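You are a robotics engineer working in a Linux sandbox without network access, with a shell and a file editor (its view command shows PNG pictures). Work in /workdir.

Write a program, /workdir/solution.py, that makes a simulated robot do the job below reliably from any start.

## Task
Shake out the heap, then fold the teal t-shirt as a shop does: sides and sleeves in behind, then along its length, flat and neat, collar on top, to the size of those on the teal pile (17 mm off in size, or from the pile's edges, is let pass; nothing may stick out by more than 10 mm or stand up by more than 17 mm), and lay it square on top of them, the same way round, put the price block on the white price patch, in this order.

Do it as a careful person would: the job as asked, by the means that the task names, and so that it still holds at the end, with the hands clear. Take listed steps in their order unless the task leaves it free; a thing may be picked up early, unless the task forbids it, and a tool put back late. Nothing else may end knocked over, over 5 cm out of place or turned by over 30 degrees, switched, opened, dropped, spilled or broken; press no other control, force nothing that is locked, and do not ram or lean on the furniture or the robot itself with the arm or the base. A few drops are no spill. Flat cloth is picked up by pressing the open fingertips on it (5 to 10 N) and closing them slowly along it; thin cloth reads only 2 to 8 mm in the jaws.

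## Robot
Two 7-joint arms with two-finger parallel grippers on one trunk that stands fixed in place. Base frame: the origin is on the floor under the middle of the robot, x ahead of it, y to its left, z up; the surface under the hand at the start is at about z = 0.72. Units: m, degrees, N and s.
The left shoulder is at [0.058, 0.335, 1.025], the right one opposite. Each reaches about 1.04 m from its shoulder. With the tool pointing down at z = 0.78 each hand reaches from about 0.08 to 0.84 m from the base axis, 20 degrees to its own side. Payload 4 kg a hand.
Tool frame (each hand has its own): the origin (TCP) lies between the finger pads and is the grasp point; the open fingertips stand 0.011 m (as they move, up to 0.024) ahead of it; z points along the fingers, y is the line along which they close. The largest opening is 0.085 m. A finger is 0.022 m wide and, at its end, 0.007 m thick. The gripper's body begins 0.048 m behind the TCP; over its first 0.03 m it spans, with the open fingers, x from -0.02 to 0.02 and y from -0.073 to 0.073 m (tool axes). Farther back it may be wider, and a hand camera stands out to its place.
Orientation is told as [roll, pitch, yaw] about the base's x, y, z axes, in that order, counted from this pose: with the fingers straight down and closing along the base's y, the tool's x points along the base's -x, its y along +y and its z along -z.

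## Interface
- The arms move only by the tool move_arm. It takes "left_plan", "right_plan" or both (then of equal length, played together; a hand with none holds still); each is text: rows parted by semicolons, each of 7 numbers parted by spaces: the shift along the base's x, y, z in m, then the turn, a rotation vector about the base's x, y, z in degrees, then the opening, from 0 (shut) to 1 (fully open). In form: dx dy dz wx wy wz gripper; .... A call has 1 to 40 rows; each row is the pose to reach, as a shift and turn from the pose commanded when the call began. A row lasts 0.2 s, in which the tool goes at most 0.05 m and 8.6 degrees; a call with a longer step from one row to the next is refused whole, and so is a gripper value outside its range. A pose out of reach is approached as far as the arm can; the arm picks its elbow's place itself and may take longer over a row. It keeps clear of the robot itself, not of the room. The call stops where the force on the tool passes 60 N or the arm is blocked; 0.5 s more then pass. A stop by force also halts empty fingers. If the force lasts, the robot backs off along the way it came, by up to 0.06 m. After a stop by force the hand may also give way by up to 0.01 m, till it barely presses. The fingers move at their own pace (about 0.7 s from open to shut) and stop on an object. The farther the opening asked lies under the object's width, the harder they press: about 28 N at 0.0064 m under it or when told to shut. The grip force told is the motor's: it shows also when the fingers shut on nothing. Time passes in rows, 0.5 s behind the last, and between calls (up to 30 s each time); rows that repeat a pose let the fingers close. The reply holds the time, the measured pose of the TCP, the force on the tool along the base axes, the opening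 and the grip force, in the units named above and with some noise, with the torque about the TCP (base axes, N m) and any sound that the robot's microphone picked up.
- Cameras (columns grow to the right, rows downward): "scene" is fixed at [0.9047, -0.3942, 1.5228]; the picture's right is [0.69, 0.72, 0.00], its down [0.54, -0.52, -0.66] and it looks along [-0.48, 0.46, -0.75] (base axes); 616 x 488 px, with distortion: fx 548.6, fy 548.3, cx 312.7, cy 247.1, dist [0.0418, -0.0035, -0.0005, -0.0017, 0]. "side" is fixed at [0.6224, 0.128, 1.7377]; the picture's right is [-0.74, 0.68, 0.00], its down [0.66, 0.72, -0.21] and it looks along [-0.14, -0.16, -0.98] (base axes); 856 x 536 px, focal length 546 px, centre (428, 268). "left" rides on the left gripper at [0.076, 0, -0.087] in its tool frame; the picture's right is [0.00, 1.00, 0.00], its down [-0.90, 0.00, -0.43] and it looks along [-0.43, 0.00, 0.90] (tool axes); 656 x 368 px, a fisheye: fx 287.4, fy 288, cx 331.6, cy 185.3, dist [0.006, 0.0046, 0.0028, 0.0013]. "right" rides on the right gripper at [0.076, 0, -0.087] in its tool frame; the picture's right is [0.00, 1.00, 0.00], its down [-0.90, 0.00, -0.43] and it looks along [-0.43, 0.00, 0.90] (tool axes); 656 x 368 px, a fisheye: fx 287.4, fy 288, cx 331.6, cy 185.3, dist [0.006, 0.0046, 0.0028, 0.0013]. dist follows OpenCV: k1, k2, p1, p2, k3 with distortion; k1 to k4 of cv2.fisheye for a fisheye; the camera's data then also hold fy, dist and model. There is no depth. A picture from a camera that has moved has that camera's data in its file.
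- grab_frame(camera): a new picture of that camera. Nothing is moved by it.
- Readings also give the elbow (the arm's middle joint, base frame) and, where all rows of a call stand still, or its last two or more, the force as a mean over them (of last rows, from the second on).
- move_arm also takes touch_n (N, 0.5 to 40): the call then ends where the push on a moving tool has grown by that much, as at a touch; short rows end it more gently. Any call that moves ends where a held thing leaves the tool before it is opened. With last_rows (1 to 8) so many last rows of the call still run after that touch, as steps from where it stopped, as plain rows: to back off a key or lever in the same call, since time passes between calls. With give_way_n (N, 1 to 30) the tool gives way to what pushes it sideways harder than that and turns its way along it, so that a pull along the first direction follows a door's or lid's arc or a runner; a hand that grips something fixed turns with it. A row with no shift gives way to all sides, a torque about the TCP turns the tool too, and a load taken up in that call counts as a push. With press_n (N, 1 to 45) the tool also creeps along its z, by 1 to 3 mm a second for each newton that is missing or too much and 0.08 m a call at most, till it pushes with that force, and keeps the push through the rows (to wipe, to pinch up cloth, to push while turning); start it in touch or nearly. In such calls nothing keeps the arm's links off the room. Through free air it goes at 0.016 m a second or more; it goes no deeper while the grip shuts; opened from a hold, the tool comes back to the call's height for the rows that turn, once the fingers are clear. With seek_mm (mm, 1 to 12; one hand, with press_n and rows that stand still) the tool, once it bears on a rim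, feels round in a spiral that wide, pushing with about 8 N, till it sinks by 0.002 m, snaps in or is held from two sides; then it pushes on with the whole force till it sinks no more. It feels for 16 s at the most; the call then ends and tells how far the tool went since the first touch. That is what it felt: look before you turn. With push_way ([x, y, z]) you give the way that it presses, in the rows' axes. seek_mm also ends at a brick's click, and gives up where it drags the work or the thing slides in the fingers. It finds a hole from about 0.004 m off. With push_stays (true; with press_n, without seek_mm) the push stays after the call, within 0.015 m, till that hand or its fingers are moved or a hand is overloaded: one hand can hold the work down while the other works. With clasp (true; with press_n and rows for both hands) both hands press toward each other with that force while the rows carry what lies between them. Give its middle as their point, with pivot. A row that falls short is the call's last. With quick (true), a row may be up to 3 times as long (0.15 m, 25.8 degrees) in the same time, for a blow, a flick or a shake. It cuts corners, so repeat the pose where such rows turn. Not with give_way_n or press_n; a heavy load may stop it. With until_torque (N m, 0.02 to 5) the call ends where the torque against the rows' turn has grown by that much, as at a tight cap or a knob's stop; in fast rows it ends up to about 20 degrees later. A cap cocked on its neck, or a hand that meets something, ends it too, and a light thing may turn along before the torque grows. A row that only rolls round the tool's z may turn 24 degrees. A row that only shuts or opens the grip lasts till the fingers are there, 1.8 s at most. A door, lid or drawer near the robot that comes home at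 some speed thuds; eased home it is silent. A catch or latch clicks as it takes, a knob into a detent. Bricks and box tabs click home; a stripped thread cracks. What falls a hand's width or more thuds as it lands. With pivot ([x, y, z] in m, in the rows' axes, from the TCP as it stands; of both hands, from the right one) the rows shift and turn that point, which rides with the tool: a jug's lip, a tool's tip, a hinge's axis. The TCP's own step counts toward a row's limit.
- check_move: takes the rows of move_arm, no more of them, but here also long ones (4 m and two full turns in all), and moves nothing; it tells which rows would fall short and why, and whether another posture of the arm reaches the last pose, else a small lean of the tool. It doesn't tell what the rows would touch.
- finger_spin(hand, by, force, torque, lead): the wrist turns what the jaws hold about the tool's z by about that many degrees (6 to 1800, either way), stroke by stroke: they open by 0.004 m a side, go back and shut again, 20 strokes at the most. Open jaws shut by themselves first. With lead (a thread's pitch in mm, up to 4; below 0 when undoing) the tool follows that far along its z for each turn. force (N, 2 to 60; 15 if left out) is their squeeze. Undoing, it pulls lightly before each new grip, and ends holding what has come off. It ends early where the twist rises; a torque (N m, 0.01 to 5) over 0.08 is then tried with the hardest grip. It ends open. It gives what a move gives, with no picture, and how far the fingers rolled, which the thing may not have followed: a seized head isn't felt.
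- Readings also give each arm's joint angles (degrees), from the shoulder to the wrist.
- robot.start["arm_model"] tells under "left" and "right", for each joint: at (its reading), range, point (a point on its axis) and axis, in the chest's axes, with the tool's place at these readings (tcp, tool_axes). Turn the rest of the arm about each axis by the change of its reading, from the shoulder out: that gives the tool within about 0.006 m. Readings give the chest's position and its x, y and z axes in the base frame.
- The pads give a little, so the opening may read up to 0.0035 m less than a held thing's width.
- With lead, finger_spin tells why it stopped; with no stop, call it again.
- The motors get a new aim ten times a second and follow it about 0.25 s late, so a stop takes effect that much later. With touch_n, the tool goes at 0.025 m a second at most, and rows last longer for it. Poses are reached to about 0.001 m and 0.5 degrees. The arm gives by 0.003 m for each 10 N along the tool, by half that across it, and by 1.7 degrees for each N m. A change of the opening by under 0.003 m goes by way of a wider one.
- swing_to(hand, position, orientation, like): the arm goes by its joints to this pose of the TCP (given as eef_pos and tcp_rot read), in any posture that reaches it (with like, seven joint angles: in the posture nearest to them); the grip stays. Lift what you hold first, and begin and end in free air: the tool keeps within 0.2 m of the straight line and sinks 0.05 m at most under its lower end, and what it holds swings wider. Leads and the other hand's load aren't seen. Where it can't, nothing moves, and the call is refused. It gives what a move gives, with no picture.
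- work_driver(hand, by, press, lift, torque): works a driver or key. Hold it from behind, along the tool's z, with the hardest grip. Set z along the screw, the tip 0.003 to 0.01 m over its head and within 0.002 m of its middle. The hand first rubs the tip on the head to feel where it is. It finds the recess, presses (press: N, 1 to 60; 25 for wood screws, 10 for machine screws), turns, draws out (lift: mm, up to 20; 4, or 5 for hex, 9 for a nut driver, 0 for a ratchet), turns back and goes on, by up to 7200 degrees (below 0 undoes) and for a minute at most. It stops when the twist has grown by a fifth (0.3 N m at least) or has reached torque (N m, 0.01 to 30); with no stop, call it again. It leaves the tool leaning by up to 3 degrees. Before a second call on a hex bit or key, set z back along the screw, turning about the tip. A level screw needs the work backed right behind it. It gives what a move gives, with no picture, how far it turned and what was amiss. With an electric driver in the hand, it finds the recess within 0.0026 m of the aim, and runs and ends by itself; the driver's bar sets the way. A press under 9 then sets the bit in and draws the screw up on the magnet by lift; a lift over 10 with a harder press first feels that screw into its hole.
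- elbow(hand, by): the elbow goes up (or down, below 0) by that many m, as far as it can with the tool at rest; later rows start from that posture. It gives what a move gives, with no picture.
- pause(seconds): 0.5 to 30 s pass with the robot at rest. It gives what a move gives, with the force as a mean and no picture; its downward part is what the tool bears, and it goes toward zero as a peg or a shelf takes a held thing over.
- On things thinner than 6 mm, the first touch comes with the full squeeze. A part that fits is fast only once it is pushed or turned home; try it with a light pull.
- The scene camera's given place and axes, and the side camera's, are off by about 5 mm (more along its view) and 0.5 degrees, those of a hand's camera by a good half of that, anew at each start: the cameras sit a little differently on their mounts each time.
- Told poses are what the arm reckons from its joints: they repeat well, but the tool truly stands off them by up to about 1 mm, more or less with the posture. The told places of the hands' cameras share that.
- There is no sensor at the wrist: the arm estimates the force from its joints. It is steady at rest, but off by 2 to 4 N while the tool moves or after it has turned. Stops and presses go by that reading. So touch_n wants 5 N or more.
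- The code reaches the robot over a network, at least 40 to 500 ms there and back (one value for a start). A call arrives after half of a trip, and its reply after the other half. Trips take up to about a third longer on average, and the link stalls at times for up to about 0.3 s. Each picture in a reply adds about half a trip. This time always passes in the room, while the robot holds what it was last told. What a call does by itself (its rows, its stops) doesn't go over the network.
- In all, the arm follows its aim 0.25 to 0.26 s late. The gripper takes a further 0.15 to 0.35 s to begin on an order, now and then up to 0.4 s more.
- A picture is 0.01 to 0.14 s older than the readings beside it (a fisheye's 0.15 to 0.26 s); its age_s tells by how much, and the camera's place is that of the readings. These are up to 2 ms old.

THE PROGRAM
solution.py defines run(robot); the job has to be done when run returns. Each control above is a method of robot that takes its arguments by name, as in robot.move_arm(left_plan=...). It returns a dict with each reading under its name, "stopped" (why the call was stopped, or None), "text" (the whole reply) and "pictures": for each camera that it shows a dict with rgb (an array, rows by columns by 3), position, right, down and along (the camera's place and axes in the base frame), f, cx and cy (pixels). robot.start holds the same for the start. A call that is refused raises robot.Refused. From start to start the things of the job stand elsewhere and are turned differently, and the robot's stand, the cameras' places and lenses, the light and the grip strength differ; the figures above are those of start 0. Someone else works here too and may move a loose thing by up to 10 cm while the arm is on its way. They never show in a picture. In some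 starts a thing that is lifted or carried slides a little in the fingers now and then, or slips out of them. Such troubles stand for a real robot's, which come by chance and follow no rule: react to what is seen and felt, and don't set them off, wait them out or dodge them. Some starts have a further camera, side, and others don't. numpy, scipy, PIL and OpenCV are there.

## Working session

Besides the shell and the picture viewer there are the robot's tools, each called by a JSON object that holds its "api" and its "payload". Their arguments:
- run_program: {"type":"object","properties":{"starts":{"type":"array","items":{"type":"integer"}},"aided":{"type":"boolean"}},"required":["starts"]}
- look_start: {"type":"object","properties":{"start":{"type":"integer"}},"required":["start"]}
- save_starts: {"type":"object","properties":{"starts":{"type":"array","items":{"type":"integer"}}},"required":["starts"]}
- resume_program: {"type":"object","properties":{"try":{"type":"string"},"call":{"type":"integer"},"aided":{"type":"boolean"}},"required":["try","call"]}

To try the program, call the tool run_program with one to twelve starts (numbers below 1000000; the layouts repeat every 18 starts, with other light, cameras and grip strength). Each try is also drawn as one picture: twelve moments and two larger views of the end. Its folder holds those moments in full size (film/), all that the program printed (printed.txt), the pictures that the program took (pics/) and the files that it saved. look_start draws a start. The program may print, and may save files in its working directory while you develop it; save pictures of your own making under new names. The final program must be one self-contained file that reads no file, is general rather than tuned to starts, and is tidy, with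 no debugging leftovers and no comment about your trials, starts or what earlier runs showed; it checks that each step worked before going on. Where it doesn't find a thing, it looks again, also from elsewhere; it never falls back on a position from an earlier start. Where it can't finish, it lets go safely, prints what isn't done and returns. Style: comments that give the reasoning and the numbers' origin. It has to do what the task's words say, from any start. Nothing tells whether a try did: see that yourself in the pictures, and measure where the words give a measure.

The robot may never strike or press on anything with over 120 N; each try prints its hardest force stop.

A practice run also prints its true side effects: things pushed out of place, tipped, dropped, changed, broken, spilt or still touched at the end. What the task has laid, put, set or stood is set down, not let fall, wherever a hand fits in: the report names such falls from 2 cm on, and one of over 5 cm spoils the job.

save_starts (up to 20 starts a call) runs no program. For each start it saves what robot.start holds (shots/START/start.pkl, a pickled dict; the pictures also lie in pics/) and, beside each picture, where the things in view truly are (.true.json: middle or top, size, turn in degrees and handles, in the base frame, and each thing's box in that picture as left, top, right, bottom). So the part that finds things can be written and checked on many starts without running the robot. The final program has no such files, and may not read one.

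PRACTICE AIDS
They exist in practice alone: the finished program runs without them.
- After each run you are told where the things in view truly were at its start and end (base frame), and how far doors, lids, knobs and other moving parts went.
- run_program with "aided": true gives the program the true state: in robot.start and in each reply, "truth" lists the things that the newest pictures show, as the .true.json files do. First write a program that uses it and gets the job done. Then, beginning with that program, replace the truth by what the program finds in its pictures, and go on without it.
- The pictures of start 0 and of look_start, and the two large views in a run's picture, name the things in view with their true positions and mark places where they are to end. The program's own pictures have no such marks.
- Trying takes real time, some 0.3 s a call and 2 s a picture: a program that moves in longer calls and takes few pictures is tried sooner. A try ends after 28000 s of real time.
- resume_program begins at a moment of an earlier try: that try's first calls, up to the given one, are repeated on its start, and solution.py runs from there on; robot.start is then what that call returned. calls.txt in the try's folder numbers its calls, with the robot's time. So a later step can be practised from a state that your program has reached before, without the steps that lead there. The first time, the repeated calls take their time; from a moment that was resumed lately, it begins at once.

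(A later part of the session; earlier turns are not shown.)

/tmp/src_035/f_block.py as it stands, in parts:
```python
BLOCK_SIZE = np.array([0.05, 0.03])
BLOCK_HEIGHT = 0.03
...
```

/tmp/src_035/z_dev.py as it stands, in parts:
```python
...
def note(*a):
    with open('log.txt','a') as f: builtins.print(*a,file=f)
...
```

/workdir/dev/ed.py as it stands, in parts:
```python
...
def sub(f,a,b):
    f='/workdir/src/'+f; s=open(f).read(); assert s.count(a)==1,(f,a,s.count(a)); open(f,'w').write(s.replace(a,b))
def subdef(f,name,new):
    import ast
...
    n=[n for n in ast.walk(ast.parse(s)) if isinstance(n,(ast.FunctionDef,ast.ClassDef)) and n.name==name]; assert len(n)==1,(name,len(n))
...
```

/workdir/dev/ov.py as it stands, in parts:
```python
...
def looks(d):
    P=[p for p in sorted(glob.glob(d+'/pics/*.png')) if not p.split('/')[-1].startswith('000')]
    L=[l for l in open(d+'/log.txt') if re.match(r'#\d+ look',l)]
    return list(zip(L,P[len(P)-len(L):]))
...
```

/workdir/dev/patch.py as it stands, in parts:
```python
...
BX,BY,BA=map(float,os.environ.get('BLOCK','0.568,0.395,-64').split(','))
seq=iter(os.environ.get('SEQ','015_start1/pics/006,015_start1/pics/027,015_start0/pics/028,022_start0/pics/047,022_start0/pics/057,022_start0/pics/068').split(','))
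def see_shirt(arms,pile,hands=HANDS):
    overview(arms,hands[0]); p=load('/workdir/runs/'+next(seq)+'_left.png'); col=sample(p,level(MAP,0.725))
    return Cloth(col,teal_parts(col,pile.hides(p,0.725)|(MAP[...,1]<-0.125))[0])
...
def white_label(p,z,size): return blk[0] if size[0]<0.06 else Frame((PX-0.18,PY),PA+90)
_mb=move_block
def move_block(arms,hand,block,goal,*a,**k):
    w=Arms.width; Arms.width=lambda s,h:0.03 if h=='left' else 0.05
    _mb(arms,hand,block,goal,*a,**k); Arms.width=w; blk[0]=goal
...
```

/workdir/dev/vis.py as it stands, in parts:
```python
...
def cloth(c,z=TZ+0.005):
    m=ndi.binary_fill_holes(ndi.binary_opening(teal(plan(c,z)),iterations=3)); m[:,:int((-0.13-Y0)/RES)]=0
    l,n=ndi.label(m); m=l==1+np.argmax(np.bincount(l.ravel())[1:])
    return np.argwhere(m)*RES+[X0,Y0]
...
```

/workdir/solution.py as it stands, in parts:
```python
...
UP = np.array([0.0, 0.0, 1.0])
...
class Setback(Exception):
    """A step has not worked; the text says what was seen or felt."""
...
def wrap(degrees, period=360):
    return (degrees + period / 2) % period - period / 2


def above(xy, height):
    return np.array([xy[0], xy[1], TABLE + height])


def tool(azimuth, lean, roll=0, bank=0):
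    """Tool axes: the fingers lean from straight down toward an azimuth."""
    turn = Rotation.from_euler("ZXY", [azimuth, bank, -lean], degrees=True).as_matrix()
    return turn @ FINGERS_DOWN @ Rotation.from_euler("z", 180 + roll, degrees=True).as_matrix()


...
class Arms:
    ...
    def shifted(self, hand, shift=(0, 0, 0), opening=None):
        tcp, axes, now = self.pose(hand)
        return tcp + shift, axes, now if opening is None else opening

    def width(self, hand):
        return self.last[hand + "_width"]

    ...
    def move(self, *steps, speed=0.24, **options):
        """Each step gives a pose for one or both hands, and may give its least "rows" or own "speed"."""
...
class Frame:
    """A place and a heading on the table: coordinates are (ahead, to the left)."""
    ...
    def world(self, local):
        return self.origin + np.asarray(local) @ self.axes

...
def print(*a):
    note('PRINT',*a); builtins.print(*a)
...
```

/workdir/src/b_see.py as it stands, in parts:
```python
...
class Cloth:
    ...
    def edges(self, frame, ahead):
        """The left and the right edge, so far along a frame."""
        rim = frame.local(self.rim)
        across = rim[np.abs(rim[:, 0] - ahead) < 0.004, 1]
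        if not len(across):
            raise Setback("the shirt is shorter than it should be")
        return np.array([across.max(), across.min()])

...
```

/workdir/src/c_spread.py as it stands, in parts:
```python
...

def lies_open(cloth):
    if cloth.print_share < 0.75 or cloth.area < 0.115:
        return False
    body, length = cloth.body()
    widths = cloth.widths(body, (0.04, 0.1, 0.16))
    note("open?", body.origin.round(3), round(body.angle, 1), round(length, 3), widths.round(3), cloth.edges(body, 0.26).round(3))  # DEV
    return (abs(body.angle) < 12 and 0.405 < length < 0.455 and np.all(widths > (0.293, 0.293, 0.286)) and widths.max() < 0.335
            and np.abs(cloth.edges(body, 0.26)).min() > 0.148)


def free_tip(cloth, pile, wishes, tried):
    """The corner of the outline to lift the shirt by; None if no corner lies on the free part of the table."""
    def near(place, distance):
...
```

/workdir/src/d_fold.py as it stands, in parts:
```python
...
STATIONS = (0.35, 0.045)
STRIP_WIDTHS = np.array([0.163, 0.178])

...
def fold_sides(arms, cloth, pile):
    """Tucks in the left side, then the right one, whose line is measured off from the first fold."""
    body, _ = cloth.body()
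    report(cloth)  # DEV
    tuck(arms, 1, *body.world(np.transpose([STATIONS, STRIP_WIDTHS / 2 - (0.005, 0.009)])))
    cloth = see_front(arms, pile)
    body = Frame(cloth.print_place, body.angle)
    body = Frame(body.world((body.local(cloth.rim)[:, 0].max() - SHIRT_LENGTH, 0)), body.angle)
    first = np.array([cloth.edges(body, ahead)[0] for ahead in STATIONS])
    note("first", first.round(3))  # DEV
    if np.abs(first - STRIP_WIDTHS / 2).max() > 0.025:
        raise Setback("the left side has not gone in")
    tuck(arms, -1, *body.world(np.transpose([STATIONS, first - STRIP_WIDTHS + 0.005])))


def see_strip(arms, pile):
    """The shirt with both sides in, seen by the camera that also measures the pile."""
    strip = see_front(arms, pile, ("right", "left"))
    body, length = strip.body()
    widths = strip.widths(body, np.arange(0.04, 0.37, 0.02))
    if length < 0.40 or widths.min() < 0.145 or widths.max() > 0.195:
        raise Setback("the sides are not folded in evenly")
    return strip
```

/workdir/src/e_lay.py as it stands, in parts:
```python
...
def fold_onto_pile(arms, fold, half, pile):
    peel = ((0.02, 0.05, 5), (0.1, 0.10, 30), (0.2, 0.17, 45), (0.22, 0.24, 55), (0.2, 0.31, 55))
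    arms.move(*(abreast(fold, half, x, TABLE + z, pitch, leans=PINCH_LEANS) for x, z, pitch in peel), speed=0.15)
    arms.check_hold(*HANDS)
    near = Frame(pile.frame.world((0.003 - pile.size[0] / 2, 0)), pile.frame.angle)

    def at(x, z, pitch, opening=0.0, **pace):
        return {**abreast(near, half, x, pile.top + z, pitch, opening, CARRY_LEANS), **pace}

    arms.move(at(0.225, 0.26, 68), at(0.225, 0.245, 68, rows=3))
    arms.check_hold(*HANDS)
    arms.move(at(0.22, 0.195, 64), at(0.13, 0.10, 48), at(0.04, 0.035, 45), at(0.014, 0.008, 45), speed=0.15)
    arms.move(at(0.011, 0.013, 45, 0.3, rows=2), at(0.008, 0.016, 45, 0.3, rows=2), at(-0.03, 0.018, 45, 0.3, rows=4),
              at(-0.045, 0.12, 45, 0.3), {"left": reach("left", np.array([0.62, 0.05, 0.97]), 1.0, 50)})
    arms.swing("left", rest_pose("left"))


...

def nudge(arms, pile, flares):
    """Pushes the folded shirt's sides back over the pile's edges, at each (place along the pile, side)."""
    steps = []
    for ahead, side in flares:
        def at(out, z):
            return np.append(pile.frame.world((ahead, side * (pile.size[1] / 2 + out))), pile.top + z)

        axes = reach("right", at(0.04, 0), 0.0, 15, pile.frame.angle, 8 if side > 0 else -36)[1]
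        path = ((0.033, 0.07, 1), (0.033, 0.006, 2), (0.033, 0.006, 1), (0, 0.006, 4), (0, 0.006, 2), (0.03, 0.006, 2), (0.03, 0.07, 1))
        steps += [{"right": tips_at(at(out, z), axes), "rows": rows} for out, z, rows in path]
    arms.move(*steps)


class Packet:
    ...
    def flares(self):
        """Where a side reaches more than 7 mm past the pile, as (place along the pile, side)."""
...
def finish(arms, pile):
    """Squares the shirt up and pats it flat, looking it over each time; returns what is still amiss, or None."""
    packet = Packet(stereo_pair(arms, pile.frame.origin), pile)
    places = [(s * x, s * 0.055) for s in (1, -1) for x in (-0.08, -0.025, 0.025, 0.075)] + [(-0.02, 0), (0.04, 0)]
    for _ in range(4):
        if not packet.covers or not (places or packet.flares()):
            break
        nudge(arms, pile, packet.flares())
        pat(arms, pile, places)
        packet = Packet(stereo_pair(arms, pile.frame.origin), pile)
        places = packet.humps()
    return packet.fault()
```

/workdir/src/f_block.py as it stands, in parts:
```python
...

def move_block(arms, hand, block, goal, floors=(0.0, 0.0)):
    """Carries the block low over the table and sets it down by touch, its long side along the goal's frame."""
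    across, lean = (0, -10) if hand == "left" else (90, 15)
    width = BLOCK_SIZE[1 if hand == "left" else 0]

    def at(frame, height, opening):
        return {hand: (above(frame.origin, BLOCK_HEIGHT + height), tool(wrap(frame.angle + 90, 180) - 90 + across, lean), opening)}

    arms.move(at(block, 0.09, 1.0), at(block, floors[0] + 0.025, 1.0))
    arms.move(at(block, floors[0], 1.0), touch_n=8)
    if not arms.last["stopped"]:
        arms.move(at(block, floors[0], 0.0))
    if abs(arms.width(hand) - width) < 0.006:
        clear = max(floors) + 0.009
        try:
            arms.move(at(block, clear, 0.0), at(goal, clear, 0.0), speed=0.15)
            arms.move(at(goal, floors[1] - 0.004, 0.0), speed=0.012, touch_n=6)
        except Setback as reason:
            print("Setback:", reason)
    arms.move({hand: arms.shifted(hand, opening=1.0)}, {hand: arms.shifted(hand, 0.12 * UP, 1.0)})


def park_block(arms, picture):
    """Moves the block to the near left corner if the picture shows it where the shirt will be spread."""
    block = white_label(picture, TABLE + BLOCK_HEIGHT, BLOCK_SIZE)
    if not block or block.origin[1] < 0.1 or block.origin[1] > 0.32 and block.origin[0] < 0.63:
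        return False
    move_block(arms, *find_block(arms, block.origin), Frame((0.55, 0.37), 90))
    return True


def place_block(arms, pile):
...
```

View /workdir/pics/m.png

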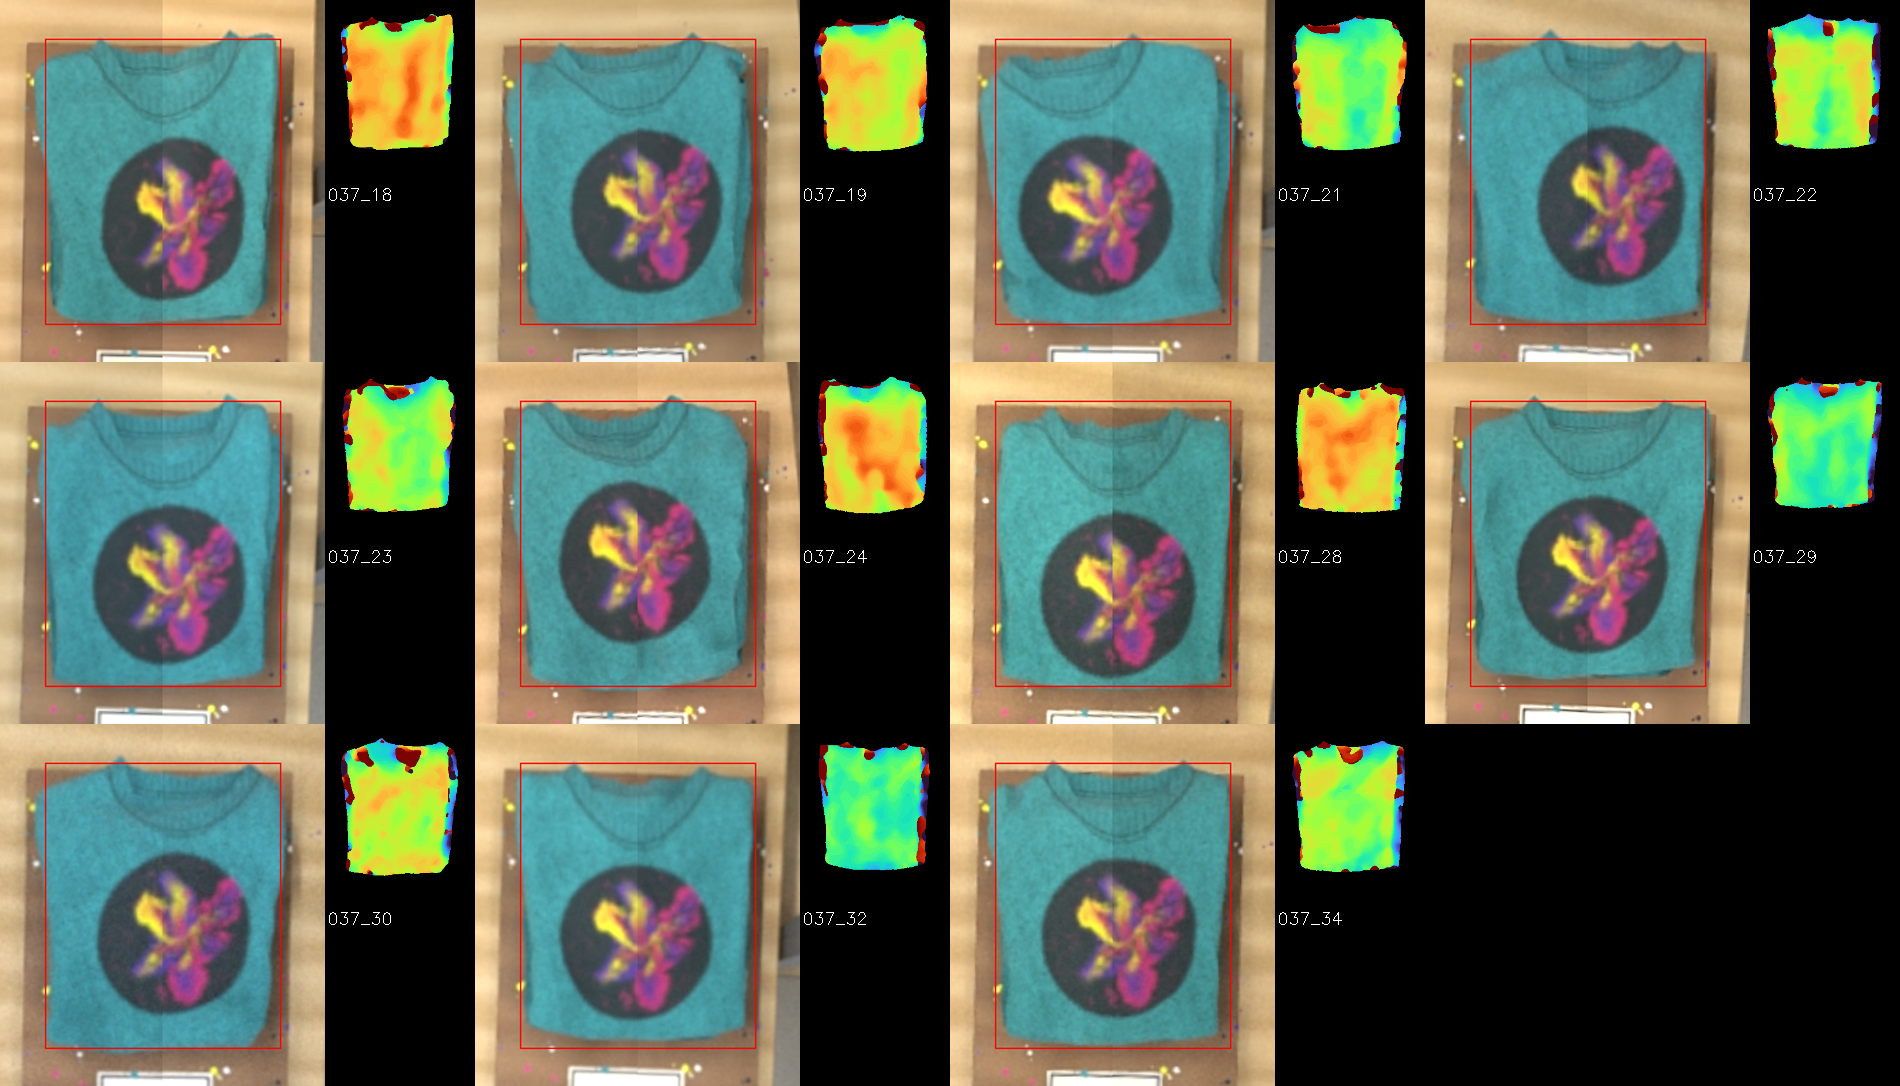

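```bash
cd /workdir/dev; cat ed.py; python3 - <<'E'
from ed import *
subdef('c_spread.py','lies_open','''def lies_open(cloth):
    if cloth.print_share < 0.75 or cloth.area < 0.115:
        return False
    try:
        body, length = cloth.body()
        widths, armpits = cloth.widths(body, (0.04, 0.1, 0.16)), cloth.edges(body, 0.26)
    except Setback:
        return False
    note("open?", body.origin.round(3), round(body.angle, 1), round(length, 3), widths.round(3), armpits.round(3))  # DEV
    return (abs(body.angle) < 5 and 0.405 < length < 0.455 and np.all(widths > (0.293, 0.293, 0.286))
            and widths.max() < 0.335 and np.abs(armpits).min() > 0.148)
''')
E
cd ..; grep -n "^#7[0-9]\|^#8[0-9]" runs/030_start0/log.txt | cut -c1-200; ls runs/030_start0/pics | tr '\n' ' '
```

```text
import re
def sub(f,a,b):
    f='/workdir/src/'+f; s=open(f).read(); assert s.count(a)==1,(f,a,s.count(a)); open(f,'w').write(s.replace(a,b))
def subdef(f,name,new):
    import ast
    f='/workdir/src/'+f; s=open(f).read(); L=s.split('\n')
    n=[n for n in ast.walk(ast.parse(s)) if isinstance(n,(ast.FunctionDef,ast.ClassDef)) and n.name==name]; assert len(n)==1,(name,len(n))
    L[n[0].lineno-1:n[0].end_lineno]=new.strip('\n').split('\n'); open(f,'w').write('\n'.join(L))
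070_left.json 070_left.png 073_right.json 073_right.png 076_right.json 076_right.png 080_right.json 080_right.png 083_left.json 083_left.png 086_left.json 086_left.png 090_left.json 090_left.png 098_left.json 098_left.png 101_left.json 101_left.png 105_right.json 105_right.png 
```

View /workdir/runs/030_start0/film.png

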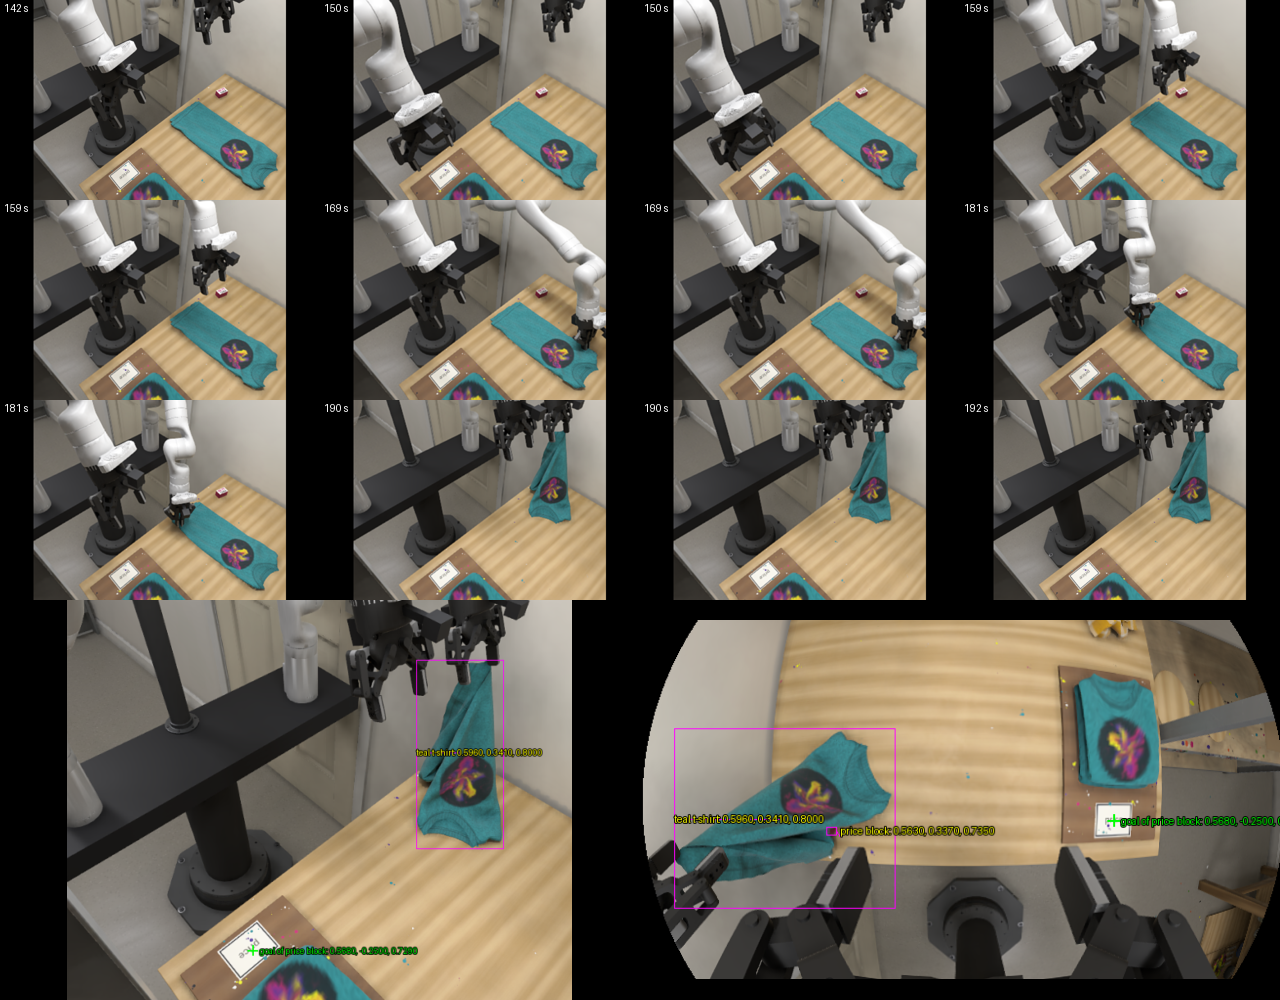

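```bash
cd /workdir; for d in runs/037_* runs/036_*; do echo -n "$d: "; grep -ao "'open', [0-9.]*" $d/log.txt | awk '{print $2}' | sort -n | tail -1; done; cd dev; python3 - <<'E'
from ed import *
subdef('f_block.py','move_block','''def move_block(arms, hand, block, goal, floors=(0.0, 0.0)):
    """Carries the block low over the table and sets it down by touch, its long side along the goal's frame."""
    across, lean = (0, -10) if hand == "left" else (90, 15)

    def at(frame, height, opening=0.0):
        axes = tool(wrap(frame.angle + 90, 180) - 90 + across, lean)
        return {hand: (above(frame.origin, BLOCK_HEIGHT + height), axes, opening)}

    def check_grip():
        if abs(arms.width(hand) - BLOCK_SIZE[1 if hand == "left" else 0]) > 0.006:
            raise Setback("the price block is not in the %s hand" % hand)

    low = floors[0] + 0.009
    way = [at(block, low), at(goal, low)]
    if floors[1] > floors[0]:
        gap = block.origin - goal.origin
        brink = Frame(goal.origin + gap * min(1, 0.17 / np.linalg.norm(gap)), goal.angle)
        way[1:] = [at(brink, low), {**at(brink, 0.034), "rows": 3}, at(goal, 0.034)]
    arms.move(at(block, 0.09, 1.0), at(block, floors[0] + 0.025, 1.0))
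    arms.move(at(block, floors[0], 1.0), touch_n=8)
    try:
        if not arms.last["stopped"]:
            arms.move(at(block, floors[0]))
        check_grip()
        arms.move(*way, speed=0.15)
        check_grip()
        arms.move(at(goal, floors[1] - 0.004), speed=0.012, touch_n=6)
    except Setback as reason:
        print("Setback:", reason)
    arms.move({hand: arms.shifted(hand, opening=1.0)}, {hand: arms.shifted(hand, 0.12 * UP, 1.0)})
''')
sub('d_fold.py','np.array([0.163, 0.178])','np.array([0.153, 0.180])')
sub('d_fold.py','(0.005, 0.009)','(0.011, 0.009)')
sub('d_fold.py','''    if length < 0.40 or widths.min() < 0.145 or widths.max() > 0.195:''','''    if length < 0.40 or widths.min() < 0.14 or widths.max() > 0.195 or abs(strip.edges(body, 0.35).mean()) > 0.02:''')
sub('e_lay.py','near = Frame(pile.frame.world((0.003 - pile.size[0] / 2, 0)), pile.frame.angle)','near = Frame(pile.frame.world((0.003 - pile.size[0] / 2, 0)), pile.frame.angle - 1.5)')
sub('e_lay.py','def nudge(arms, pile, flares):','def nudge(arms, pile, flares, depth):')
sub('e_lay.py','(0, 0.006, 4), (0, 0.006, 2)','(-depth, 0.006, 4), (-depth, 0.006, 2)')
sub('e_lay.py','''    for _ in range(4):
        if not packet.covers''','''    for depth in (0.002, 0.004, 0.006, 0.008):
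        if not packet.covers''')
sub('e_lay.py','nudge(arms, pile, packet.flares())','nudge(arms, pile, packet.flares(), depth)')
E
cd ..; cat src/[a-z]_*.py > solution.py; for p in 0.751,-0.254,1 0.78,-0.231,6 0.753,-0.229,-7; do PILE=$p python3 dev/mock.py 3 /workdir/dev/patch.py | cut -c1-220; done; grep -a "move_block.*STOP" runs/037_*/log.txt | sed -E 's/STOP stopped in (row [0-9]+) \((left|right) hand\)[^|]*/\1 \2 /' | cut -c1-210
```

```text
runs/037_start18: 0.85
runs/037_start19: 0.89
runs/037_start21: 0.85
runs/037_start22: 0.85
runs/037_start23: 0.86
runs/037_start24: 0.85
runs/037_start28: 0.85
runs/037_start29: 0.9
runs/037_start30: 0.84
runs/037_start32: 0.87
runs/037_start33: 0.78
runs/037_start34: 0.86
runs/036_start0: 0.3
call 72 ['fold_sides:792', 'tuck:772'] rows 16 {'arms': 0.038} {'left': [10, 59, -1, 38, -1, 53, 3], 'right': [48, 30, 20, 96, 3, 34, -30]}
Setback: the left side has not gone in
call 72 ['fold_sides:792', 'tuck:772'] rows 16 {'arms': 0.038} {'left': [10, 59, -1, 38, -1, 53, 3], 'right': [48, 30, 20, 96, 3, 34, -30]}
Setback: the left side has not gone in
call 72 ['fold_sides:792', 'tuck:772'] rows 16 {'arms': 0.038} {'left': [10, 59, -1, 38, -1, 53, 3], 'right': [48, 30, 20, 96, 3, 34, -30]}
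Setback: the left side has not gone in
runs/037_start18/log.txt:#279 move_ persist/place_block/move_block real 3513 t 650.3 row 5 left | l [0.58, 0.03, 0.75] w30.0 g21 F[0, -1, 2] | r [0.606, -0.209, 1.094] w85.1 g0 F[0, -2, 0] @ ([0.384, 0.1519, 1.
runs/037_start18/log.txt:#291 move_ persist/place_block/move_block real 3550 t 671.5 row 6 right | l [0.565, 0.335, 1.054] w84.7 g0 F[0, 1, 0] | r [0.571, -0.249, 0.759] w50.0 g21 F[-1, -1, 0] @ ([0.137, 0.331,
runs/037_start19/log.txt:#236 move_ persist/place_block/move_block real 3108 t 645.9 row 3 left | l [0.58, 0.03, 0.76] w29.9 g20 F[-2, 0, 1] | r [0.605, -0.209, 1.094] w85.3 g0 F[0, 1, 0] @ ([0.3828, 0.1559, 1.
runs/037_start19/log.txt:#251 move_ persist/place_block/move_block real 3144 t 678.0 row 6 right | l [0.565, 0.335, 1.054] w84.7 g0 F[4, 0, 2] | r [0.573, -0.202, 0.759] w50.5 g19 F[0, 0, 1] @ ([0.1371, 0.332, 
runs/037_start21/log.txt:#165 move_ persist/place_block/move_block real 2326 t 402.6 row 6 left | l [0.58, 0.03, 0.75] w30.0 g25 F[-1, 0, 2] | r [0.606, -0.21, 1.095] w85.1 g0 F[1, 0, -1] @ ([0.382, 0.1469, 1.2
runs/037_start21/log.txt:#177 move_ persist/place_block/move_block real 2355 t 423.6 row 6 right | l [0.566, 0.335, 1.054] w85.1 g0 F[-1, -5, 4] | r [0.597, -0.25, 0.759] w50.2 g24 F[2, 0, 2] @ ([0.1379, 0.3282
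runs/037_start22/log.txt:#161 move_ persist/place_block/move_block real 2471 t 385.0 row 3 left | l [0.58, 0.03, 0.76] w30.0 g20 F[-1, 0, 0] | r [0.605, -0.209, 1.094] w85.1 g0 F[0, 0, 1] @ ([0.384, 0.1571, 1.2
runs/037_start22/log.txt:#172 move_ persist/place_block/move_block real 2503 t 407.5 row 10 right | l [0.565, 0.336, 1.055] w85.1 g0 F[-1, 0, 1] | r [0.572, -0.202, 0.79] w28.0 g8 F[-10, 9, 15] @ ([0.138, 0.332
runs/037_start22/log.txt:#173 move_ persist/place_block/move_block real 2505 t 408.4 row 1 right | l [0.565, 0.336, 1.055] w85.1 g0 F[-2, 0, 1] | r [0.574, -0.201, 0.8] w2.8 g14 F[-3, 3, 14] @ ([0.138, 0.3328, 
runs/037_start23/log.txt:#147 move_ persist/place_block/move_block real 2008 t 365.4 row 6 right | l [0.564, 0.336, 1.055] w85.1 g0 F[-1, -1, -1] | r [0.568, -0.247, 0.759] w49.9 g39 F[1, 0, 1] @ ([0.1361, 0.33
runs/037_start24/log.txt:#138 move_ persist/place_block/move_block real 1828 t 323.7 row 6 left | l [0.58, 0.03, 0.751] w30.0 g35 F[0, 0, 0] | r [0.606, -0.209, 1.095] w85.2 g0 F[-1, -1, -2] @ ([0.3841, 0.1521,
runs/037_start24/log.txt:#150 move_ persist/place_block/move_block real 1862 t 347.3 row 6 right | l [0.565, 0.336, 1.055] w85.2 g0 F[0, 1, 0] | r [0.584, -0.217, 0.76] w49.9 g34 F[0, 1, 0] @ ([0.1379, 0.3312, 
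runs/037_start28/log.txt:#124 move_ persist/place_block/move_block real 1737 t 317.2 row 6 left | l [0.58, 0.03, 0.75] w30.0 g24 F[1, 0, -1] | r [0.606, -0.21, 1.095] w84.7 g0 F[-1, -1, 0] @ ([0.3862, 0.156, 1.
runs/037_start28/log.txt:#149 move_ persist/place_block/move_block real 1802 t 361.1 row 6 right | l [0.565, 0.335, 1.054] w85.1 g0 F[-1, 1, 0] | r [0.6, -0.244, 0.758] w50.2 g24 F[0, -1, 0] @ ([0.138, 0.333, 1
runs/037_start29/log.txt:#132 move_ persist/place_block/move_block real 2126 t 348.8 row 6 left | l [0.58, 0.03, 0.751] w30.1 g28 F[1, 0, 0] | r [0.606, -0.209, 1.094] w85.1 g0 F[-1, -1, 0] @ ([0.3839, 0.153, 1
runs/037_start29/log.txt:#144 move_ persist/place_block/move_block real 2155 t 372.1 row 6 right | l [0.566, 0.335, 1.055] w85.1 g0 F[1, 0, 0] | r [0.595, -0.235, 0.759] w50.0 g27 F[-1, -1, 2] @ ([0.1369, 0.330
runs/037_start30/log.txt:#175 move_ persist/place_block/move_block real 2427 t 427.6 row 9 left | l [0.574, 0.221, 0.76] w0.0 g30 F[-1, -2, 1] | r [0.605, -0.21, 1.094] w85.1 g0 F[-1, 0, 1] @ ([0.385, 0.2661, 1
runs/037_start30/log.txt:#187 move_ persist/place_block/move_block real 2452 t 449.9 row 6 left | l [0.581, 0.031, 0.75] w29.9 g43 F[0, 0, 0] | r [0.606, -0.209, 1.095] w85.1 g0 F[0, 0, 2] @ ([0.388, 0.158, 1.2
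runs/037_start30/log.txt:#199 move_ persist/place_block/move_block real 2476 t 470.9 row 6 right | l [0.565, 0.335, 1.055] w85.1 g0 F[1, 0, -3] | r [0.574, -0.238, 0.759] w49.9 g42 F[-2, 0, 2] @ ([0.137, 0.3339
runs/037_start32/log.txt:#122 move_ persist/place_block/move_block real 2057 t 341.2 row 1 left | l [0.536, 0.34, 0.762] w85.2 g0 F[-3, 1, 0] | r [0.605, -0.209, 1.094] w84.8 g0 F[-2, 0, -1] @ ([0.3601, 0.3309,
runs/037_start32/log.txt:#134 move_ persist/place_block/move_block real 2089 t 367.1 row 6 left | l [0.581, 0.03, 0.75] w30.0 g37 F[0, 0, 0] | r [0.605, -0.209, 1.094] w84.8 g0 F[-2, 0, 1] @ ([0.389, 0.159, 1.2
runs/037_start32/log.txt:#146 move_ persist/place_block/move_block real 2120 t 391.5 row 3 right | l [0.565, 0.335, 1.054] w85.2 g0 F[0, -3, 0] | r [0.602, -0.259, 0.766] w49.9 g36 F[0, 0, 3] @ ([0.1369, 0.3351
runs/037_start34/log.txt:#132 move_ persist/place_block/move_block real 1945 t 350.0 row 6 left | l [0.58, 0.03, 0.75] w29.9 g37 F[-1, 2, 3] | r [0.605, -0.21, 1.095] w85.3 g0 F[1, 0, -1] @ ([0.3841, 0.153, 1.2
runs/037_start34/log.txt:#144 move_ persist/place_block/move_block real 1973 t 371.7 row 6 right | l [0.566, 0.335, 1.055] w85.3 g0 F[-1, 1, 5] | r [0.593, -0.219, 0.759] w50.0 g35 F[1, 0, 1] @ ([0.139, 0.331, Traceback (most recent call last):
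  File "/workdir/dev/mock.py", line 56, in <module>
    g.get('main',g['run'])(m); builtins.print('mock ok, t',m.t,'calls',m.n,*[t for i,t in enumerate(m.trace) if not i or t.split(':')[1]!=m.trace[i-1].split(':')[1]])
    ~~~~~~~~~~~~~~~~~~~~~~^^^
  File "solution.py", line 1140, in main
    persist(arms, lambda: stack_shirt(arms, pile), 20)
    ~~~~~~~^^^^^^^^^^^^^^^^^^^^^^^^^^^^^^^^^^^^^^^^^^^
  File "solution.py", line 1112, in persist
    return step()
  File "solution.py", line 1140, in <lambda>
    persist(arms, lambda: stack_shirt(arms, pile), 20)
                          ~~~~~~~~~~~^^^^^^^^^^^^
  File "solution.py", line 1121, in stack_shirt
    fold_sides(arms, shake_out(arms, pile), pile)
                     ~~~~~~~~~^^^^^^^^^^^^
  File "solution.py", line 724, in shake_out
    cloth = see_shirt(arms, pile)
  File "<string>", line 7, in see_shirt
StopIteration
Traceback (most recent call last):
  File "/workdir/dev/mock.py", line 56, in <module>
    g.get('main',g['run'])(m); builtins.print('mock ok, t',m.t,'calls',m.n,*[t for i,t in enumerate(m.trace) if not i or t.split(':')[1]!=m.trace[i-1].split(':')[1]])
    ~~~~~~~~~~~~~~~~~~~~~~^^^
  File "solution.py", line 1140, in main
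    persist(arms, lambda: stack_shirt(arms, pile), 20)
    ~~~~~~~^^^^^^^^^^^^^^^^^^^^^^^^^^^^^^^^^^^^^^^^^^^
  File "solution.py", line 1112, in persist
    return step()
  File "solution.py", line 1140, in <lambda>
    persist(arms, lambda: stack_shirt(arms, pile), 20)
                          ~~~~~~~~~~~^^^^^^^^^^^^
  File "solution.py", line 1121, in stack_shirt
    fold_sides(arms, shake_out(arms, pile), pile)
                     ~~~~~~~~~^^^^^^^^^^^^
  File "solution.py", line 724, in shake_out
    cloth = see_shirt(arms, pile)
  File "<string>", line 7, in see_shirt
StopIteration
Traceback (most recent call last):
  File "/workdir/dev/mock.py", line 56, in <module>
    g.get('main',g['run'])(m); builtins.print('mock ok, t',m.t,'calls',m.n,*[t for i,t in enumerate(m.trace) if not i or t.split(':')[1]!=m.trace[i-1].split(':')[1]])
    ~~~~~~~~~~~~~~~~~~~~~~^^^
  File "solution.py", line 1140, in main
    persist(arms, lambda: stack_shirt(arms, pile), 20)
    ~~~~~~~^^^^^^^^^^^^^^^^^^^^^^^^^^^^^^^^^^^^^^^^^^^
  File "solution.py", line 1112, in persist
    return step()
  File "solution.py", line 1140, in <lambda>
    persist(arms, lambda: stack_shirt(arms, pile), 20)
                          ~~~~~~~~~~~^^^^^^^^^^^^
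  File "solution.py", line 1121, in stack_shirt
    fold_sides(arms, shake_out(arms, pile), pile)
                     ~~~~~~~~~^^^^^^^^^^^^
  File "solution.py", line 724, in shake_out
    cloth = see_shirt(arms, pile)
  File "<string>", line 7, in see_shirt
StopIteration
```

```bash
cd /workdir; grep -a "look.*see_shirt" runs/037_start28/log.txt | cut -c1-90; cd dev; python3 - <<'E'
from ed import *
sub('f_block.py','at(goal, 0.034)]','at(goal, 0.034), at(goal, floors[1] + 0.012)]')
from ov import looks
L=[p for l,p in looks('/workdir/runs/037_start28') if 'see_shirt' in l]
print(L)
s=open('patch.py').read()
import re
s=s.replace("015_start1/pics/006,015_start1/pics/027,015_start0/pics/028,022_start0/pics/047,022_start0/pics/057,022_start0/pics/068",','.join(p.split('runs/')[1][:-4] for p in L)).replace("'_left.png'","'.png'")
open('patch.py','w').write(s)
E
cd ..; cat src/[a-z]_*.py > solution.py; for p in 0.751,-0.254,1 0.78,-0.231,6 0.753,-0.229,-7 0.781,-0.258,2; do PILE=$p python3 dev/mock.py 3 /workdir/dev/patch.py 2>&1 | cut -c1-220; done
```

```text
#17 look left persist/stack_shirt/shake_out/see_shirt/overview ([[0.735, 0.08, 0.721], [0.
#38 look left persist/stack_shirt/shake_out/see_shirt/overview ([[0.512, -0.046, 0.727], [
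#59 look left persist/stack_shirt/shake_out/see_shirt/overview ([[0.787, 0.043, 0.734], [0
#67 look left persist/stack_shirt/shake_out/see_shirt/overview ([[0.515, 0.258, 0.731], [0
#75 look left persist/stack_shirt/fold_sides/see_front/see_shirt/overview ([[0.52, 0.13, 0
#92 look right persist/stack_shirt/pinch_across/see_strip/see_front/see_shirt/overview ([[
['/workdir/runs/037_start28/pics/023_left.png', '/workdir/runs/037_start28/pics/050_left.png', '/workdir/runs/037_start28/pics/078_left.png', '/workdir/runs/037_start28/pics/088_left.png', '/workdir/runs/037_start28/pics/099_left.png', '/workdir/runs/037_start28/pics/119_right.png']
call 94 ['pinch_across:894', 'pinch:537'] rows 16 {'arms': 0.035} {'left': [-2, 68, -14, 51, -15, 60, -88], 'right': [19, 73, -15, 39, -3, 55, 72]}
call 95 ['stack_shirt:1123', 'fold_onto_pile:904'] rows 16 {'arms': 0.019} {'left': [-8, 52, -29, 59, -10, 19, -69], 'right': [28, 59, 6, 39, 1, 23, 72]}
call 96 ['stack_shirt:1123', 'fold_onto_pile:911'] rows 11 {'arms': 0.031, 'post': 0.024} {'left': [17, 66, -37, 51, -7, -2, -64], 'right': [-31, 49, -42, 90, 11, -14, 107]}
call 97 ['stack_shirt:1123', 'fold_onto_pile:913'] rows 13 {'post': 0.025} {'left': [17, 68, -37, 88, -7, -25, -79], 'right': [-31, 53, -32, 121, 8, -28, 107]}
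call 108 ['finish:996', 'nudge:938'] rows 40 {'post': 0.022} {'right': [22, 75, 35, 39, 5, 61, -11]}
call 109 ['finish:996', 'nudge:938'] rows 8 {'post': 0.026} {'right': [21, 70, 35, 38, 5, 64, -7]}
mock ok, t 257.79999999999995 calls 155 3:1.0/1.0 12:1.0/0.3 15:1.0/1.0 18:0.4/1.0 19:0.0/1.0 21:0.0/0.8 31:0.0/0.0 35:0.5/0.5 36:1.0/1.0 39:0.4/1.0 40:0.0/1.0 42:0.0/0.8 52:0.0/0.0 56:0.5/0.5 57:1.0/1.0 60:0.0/0.0 64:0.
call 94 ['pinch_across:894', 'pinch:537'] rows 16 {'arms': 0.035} {'left': [-2, 68, -14, 51, -15, 60, -88], 'right': [19, 73, -15, 39, -3, 55, 72]}
call 95 ['stack_shirt:1123', 'fold_onto_pile:904'] rows 16 {'arms': 0.019} {'left': [-8, 52, -29, 59, -10, 19, -69], 'right': [28, 59, 6, 40, 1, 23, 72]}
call 96 ['stack_shirt:1123', 'fold_onto_pile:911'] rows 11 {'arms': 0.032} {'left': [18, 64, -30, 51, -8, -4, -70], 'right': [-30, 55, -48, 80, 9, -6, 116]}
mock ok, t 257.5999999999999 calls 155 3:1.0/1.0 12:1.0/0.3 15:1.0/1.0 18:0.4/1.0 19:0.0/1.0 21:0.0/0.8 31:0.0/0.0 35:0.5/0.5 36:1.0/1.0 39:0.4/1.0 40:0.0/1.0 42:0.0/0.8 52:0.0/0.0 56:0.5/0.5 57:1.0/1.0 60:0.0/0.0 64:0.6
call 94 ['pinch_across:894', 'pinch:537'] rows 16 {'arms': 0.035} {'left': [-2, 68, -14, 51, -15, 60, -88], 'right': [19, 73, -15, 39, -3, 55, 72]}
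call 95 ['stack_shirt:1123', 'fold_onto_pile:904'] rows 16 {'arms': 0.019} {'left': [-8, 52, -29, 59, -10, 19, -69], 'right': [28, 59, 6, 39, 1, 23, 72]}
call 96 ['stack_shirt:1123', 'fold_onto_pile:911'] rows 11 {'arms': 0.031} {'left': [11, 71, -51, 44, -6, 10, -48], 'right': [-11, 40, -16, 94, 8, -22, 88]}
mock ok, t 256.99999999999994 calls 155 3:1.0/1.0 12:1.0/0.3 15:1.0/1.0 18:0.4/1.0 19:0.0/1.0 21:0.0/0.8 31:0.0/0.0 35:0.5/0.5 36:1.0/1.0 39:0.4/1.0 40:0.0/1.0 42:0.0/0.8 52:0.0/0.0 56:0.5/0.5 57:1.0/1.0 60:0.0/0.0 64:0.
call 94 ['pinch_across:894', 'pinch:537'] rows 16 {'arms': 0.035} {'left': [-2, 68, -14, 51, -15, 60, -88], 'right': [19, 73, -15, 39, -3, 55, 72]}
call 95 ['stack_shirt:1123', 'fold_onto_pile:904'] rows 16 {'arms': 0.019} {'left': [-8, 52, -29, 59, -10, 19, -69], 'right': [28, 59, 6, 39, 1, 23, 72]}
call 96 ['stack_shirt:1123', 'fold_onto_pile:911'] rows 11 {'arms': 0.031, 'post': 0.011} {'left': [19, 69, -34, 41, -7, 3, -65], 'right': [-30, 53, -45, 82, 9, -9, 112]}
call 97 ['stack_shirt:1123', 'fold_onto_pile:913'] rows 13 {'post': 0.011} {'left': [18, 69, -35, 82, -7, -21, -80], 'right': [-33, 55, -35, 114, 6, -22, 111]}
call 108 ['finish:996', 'nudge:938'] rows 40 {'post': 0.017} {'right': [22, 77, 35, 35, 5, 58, -11]}
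call 109 ['finish:996', 'nudge:938'] rows 6 {'post': 0.023} {'right': [20, 71, 35, 36, 5, 60, -6]}
call 118 ['finish:997', 'pat:925'] rows 30 {'post': 0.028} {'right': [20, 65, 15, 37, 1, 59, -13]}
mock ok, t 257.7999999999999 calls 155 3:1.0/1.0 12:1.0/0.3 15:1.0/1.0 18:0.4/1.0 19:0.0/1.0 21:0.0/0.8 31:0.0/0.0 35:0.5/0.5 36:1.0/1.0 39:0.4/1.0 40:0.0/1.0 42:0.0/0.8 52:0.0/0.0 56:0.5/0.5 57:1.0/1.0 60:0.0/0.0 64:0.6
```

```bash
cd /workdir; sed -i 's/^LAST_REDO, TIME_LIMIT = .*/LAST_REDO, TIME_LIMIT = 600, 1000/' src/a_motion.py; cat src/[a-z]_*.py > solution.py
```

```text
(no output)
```

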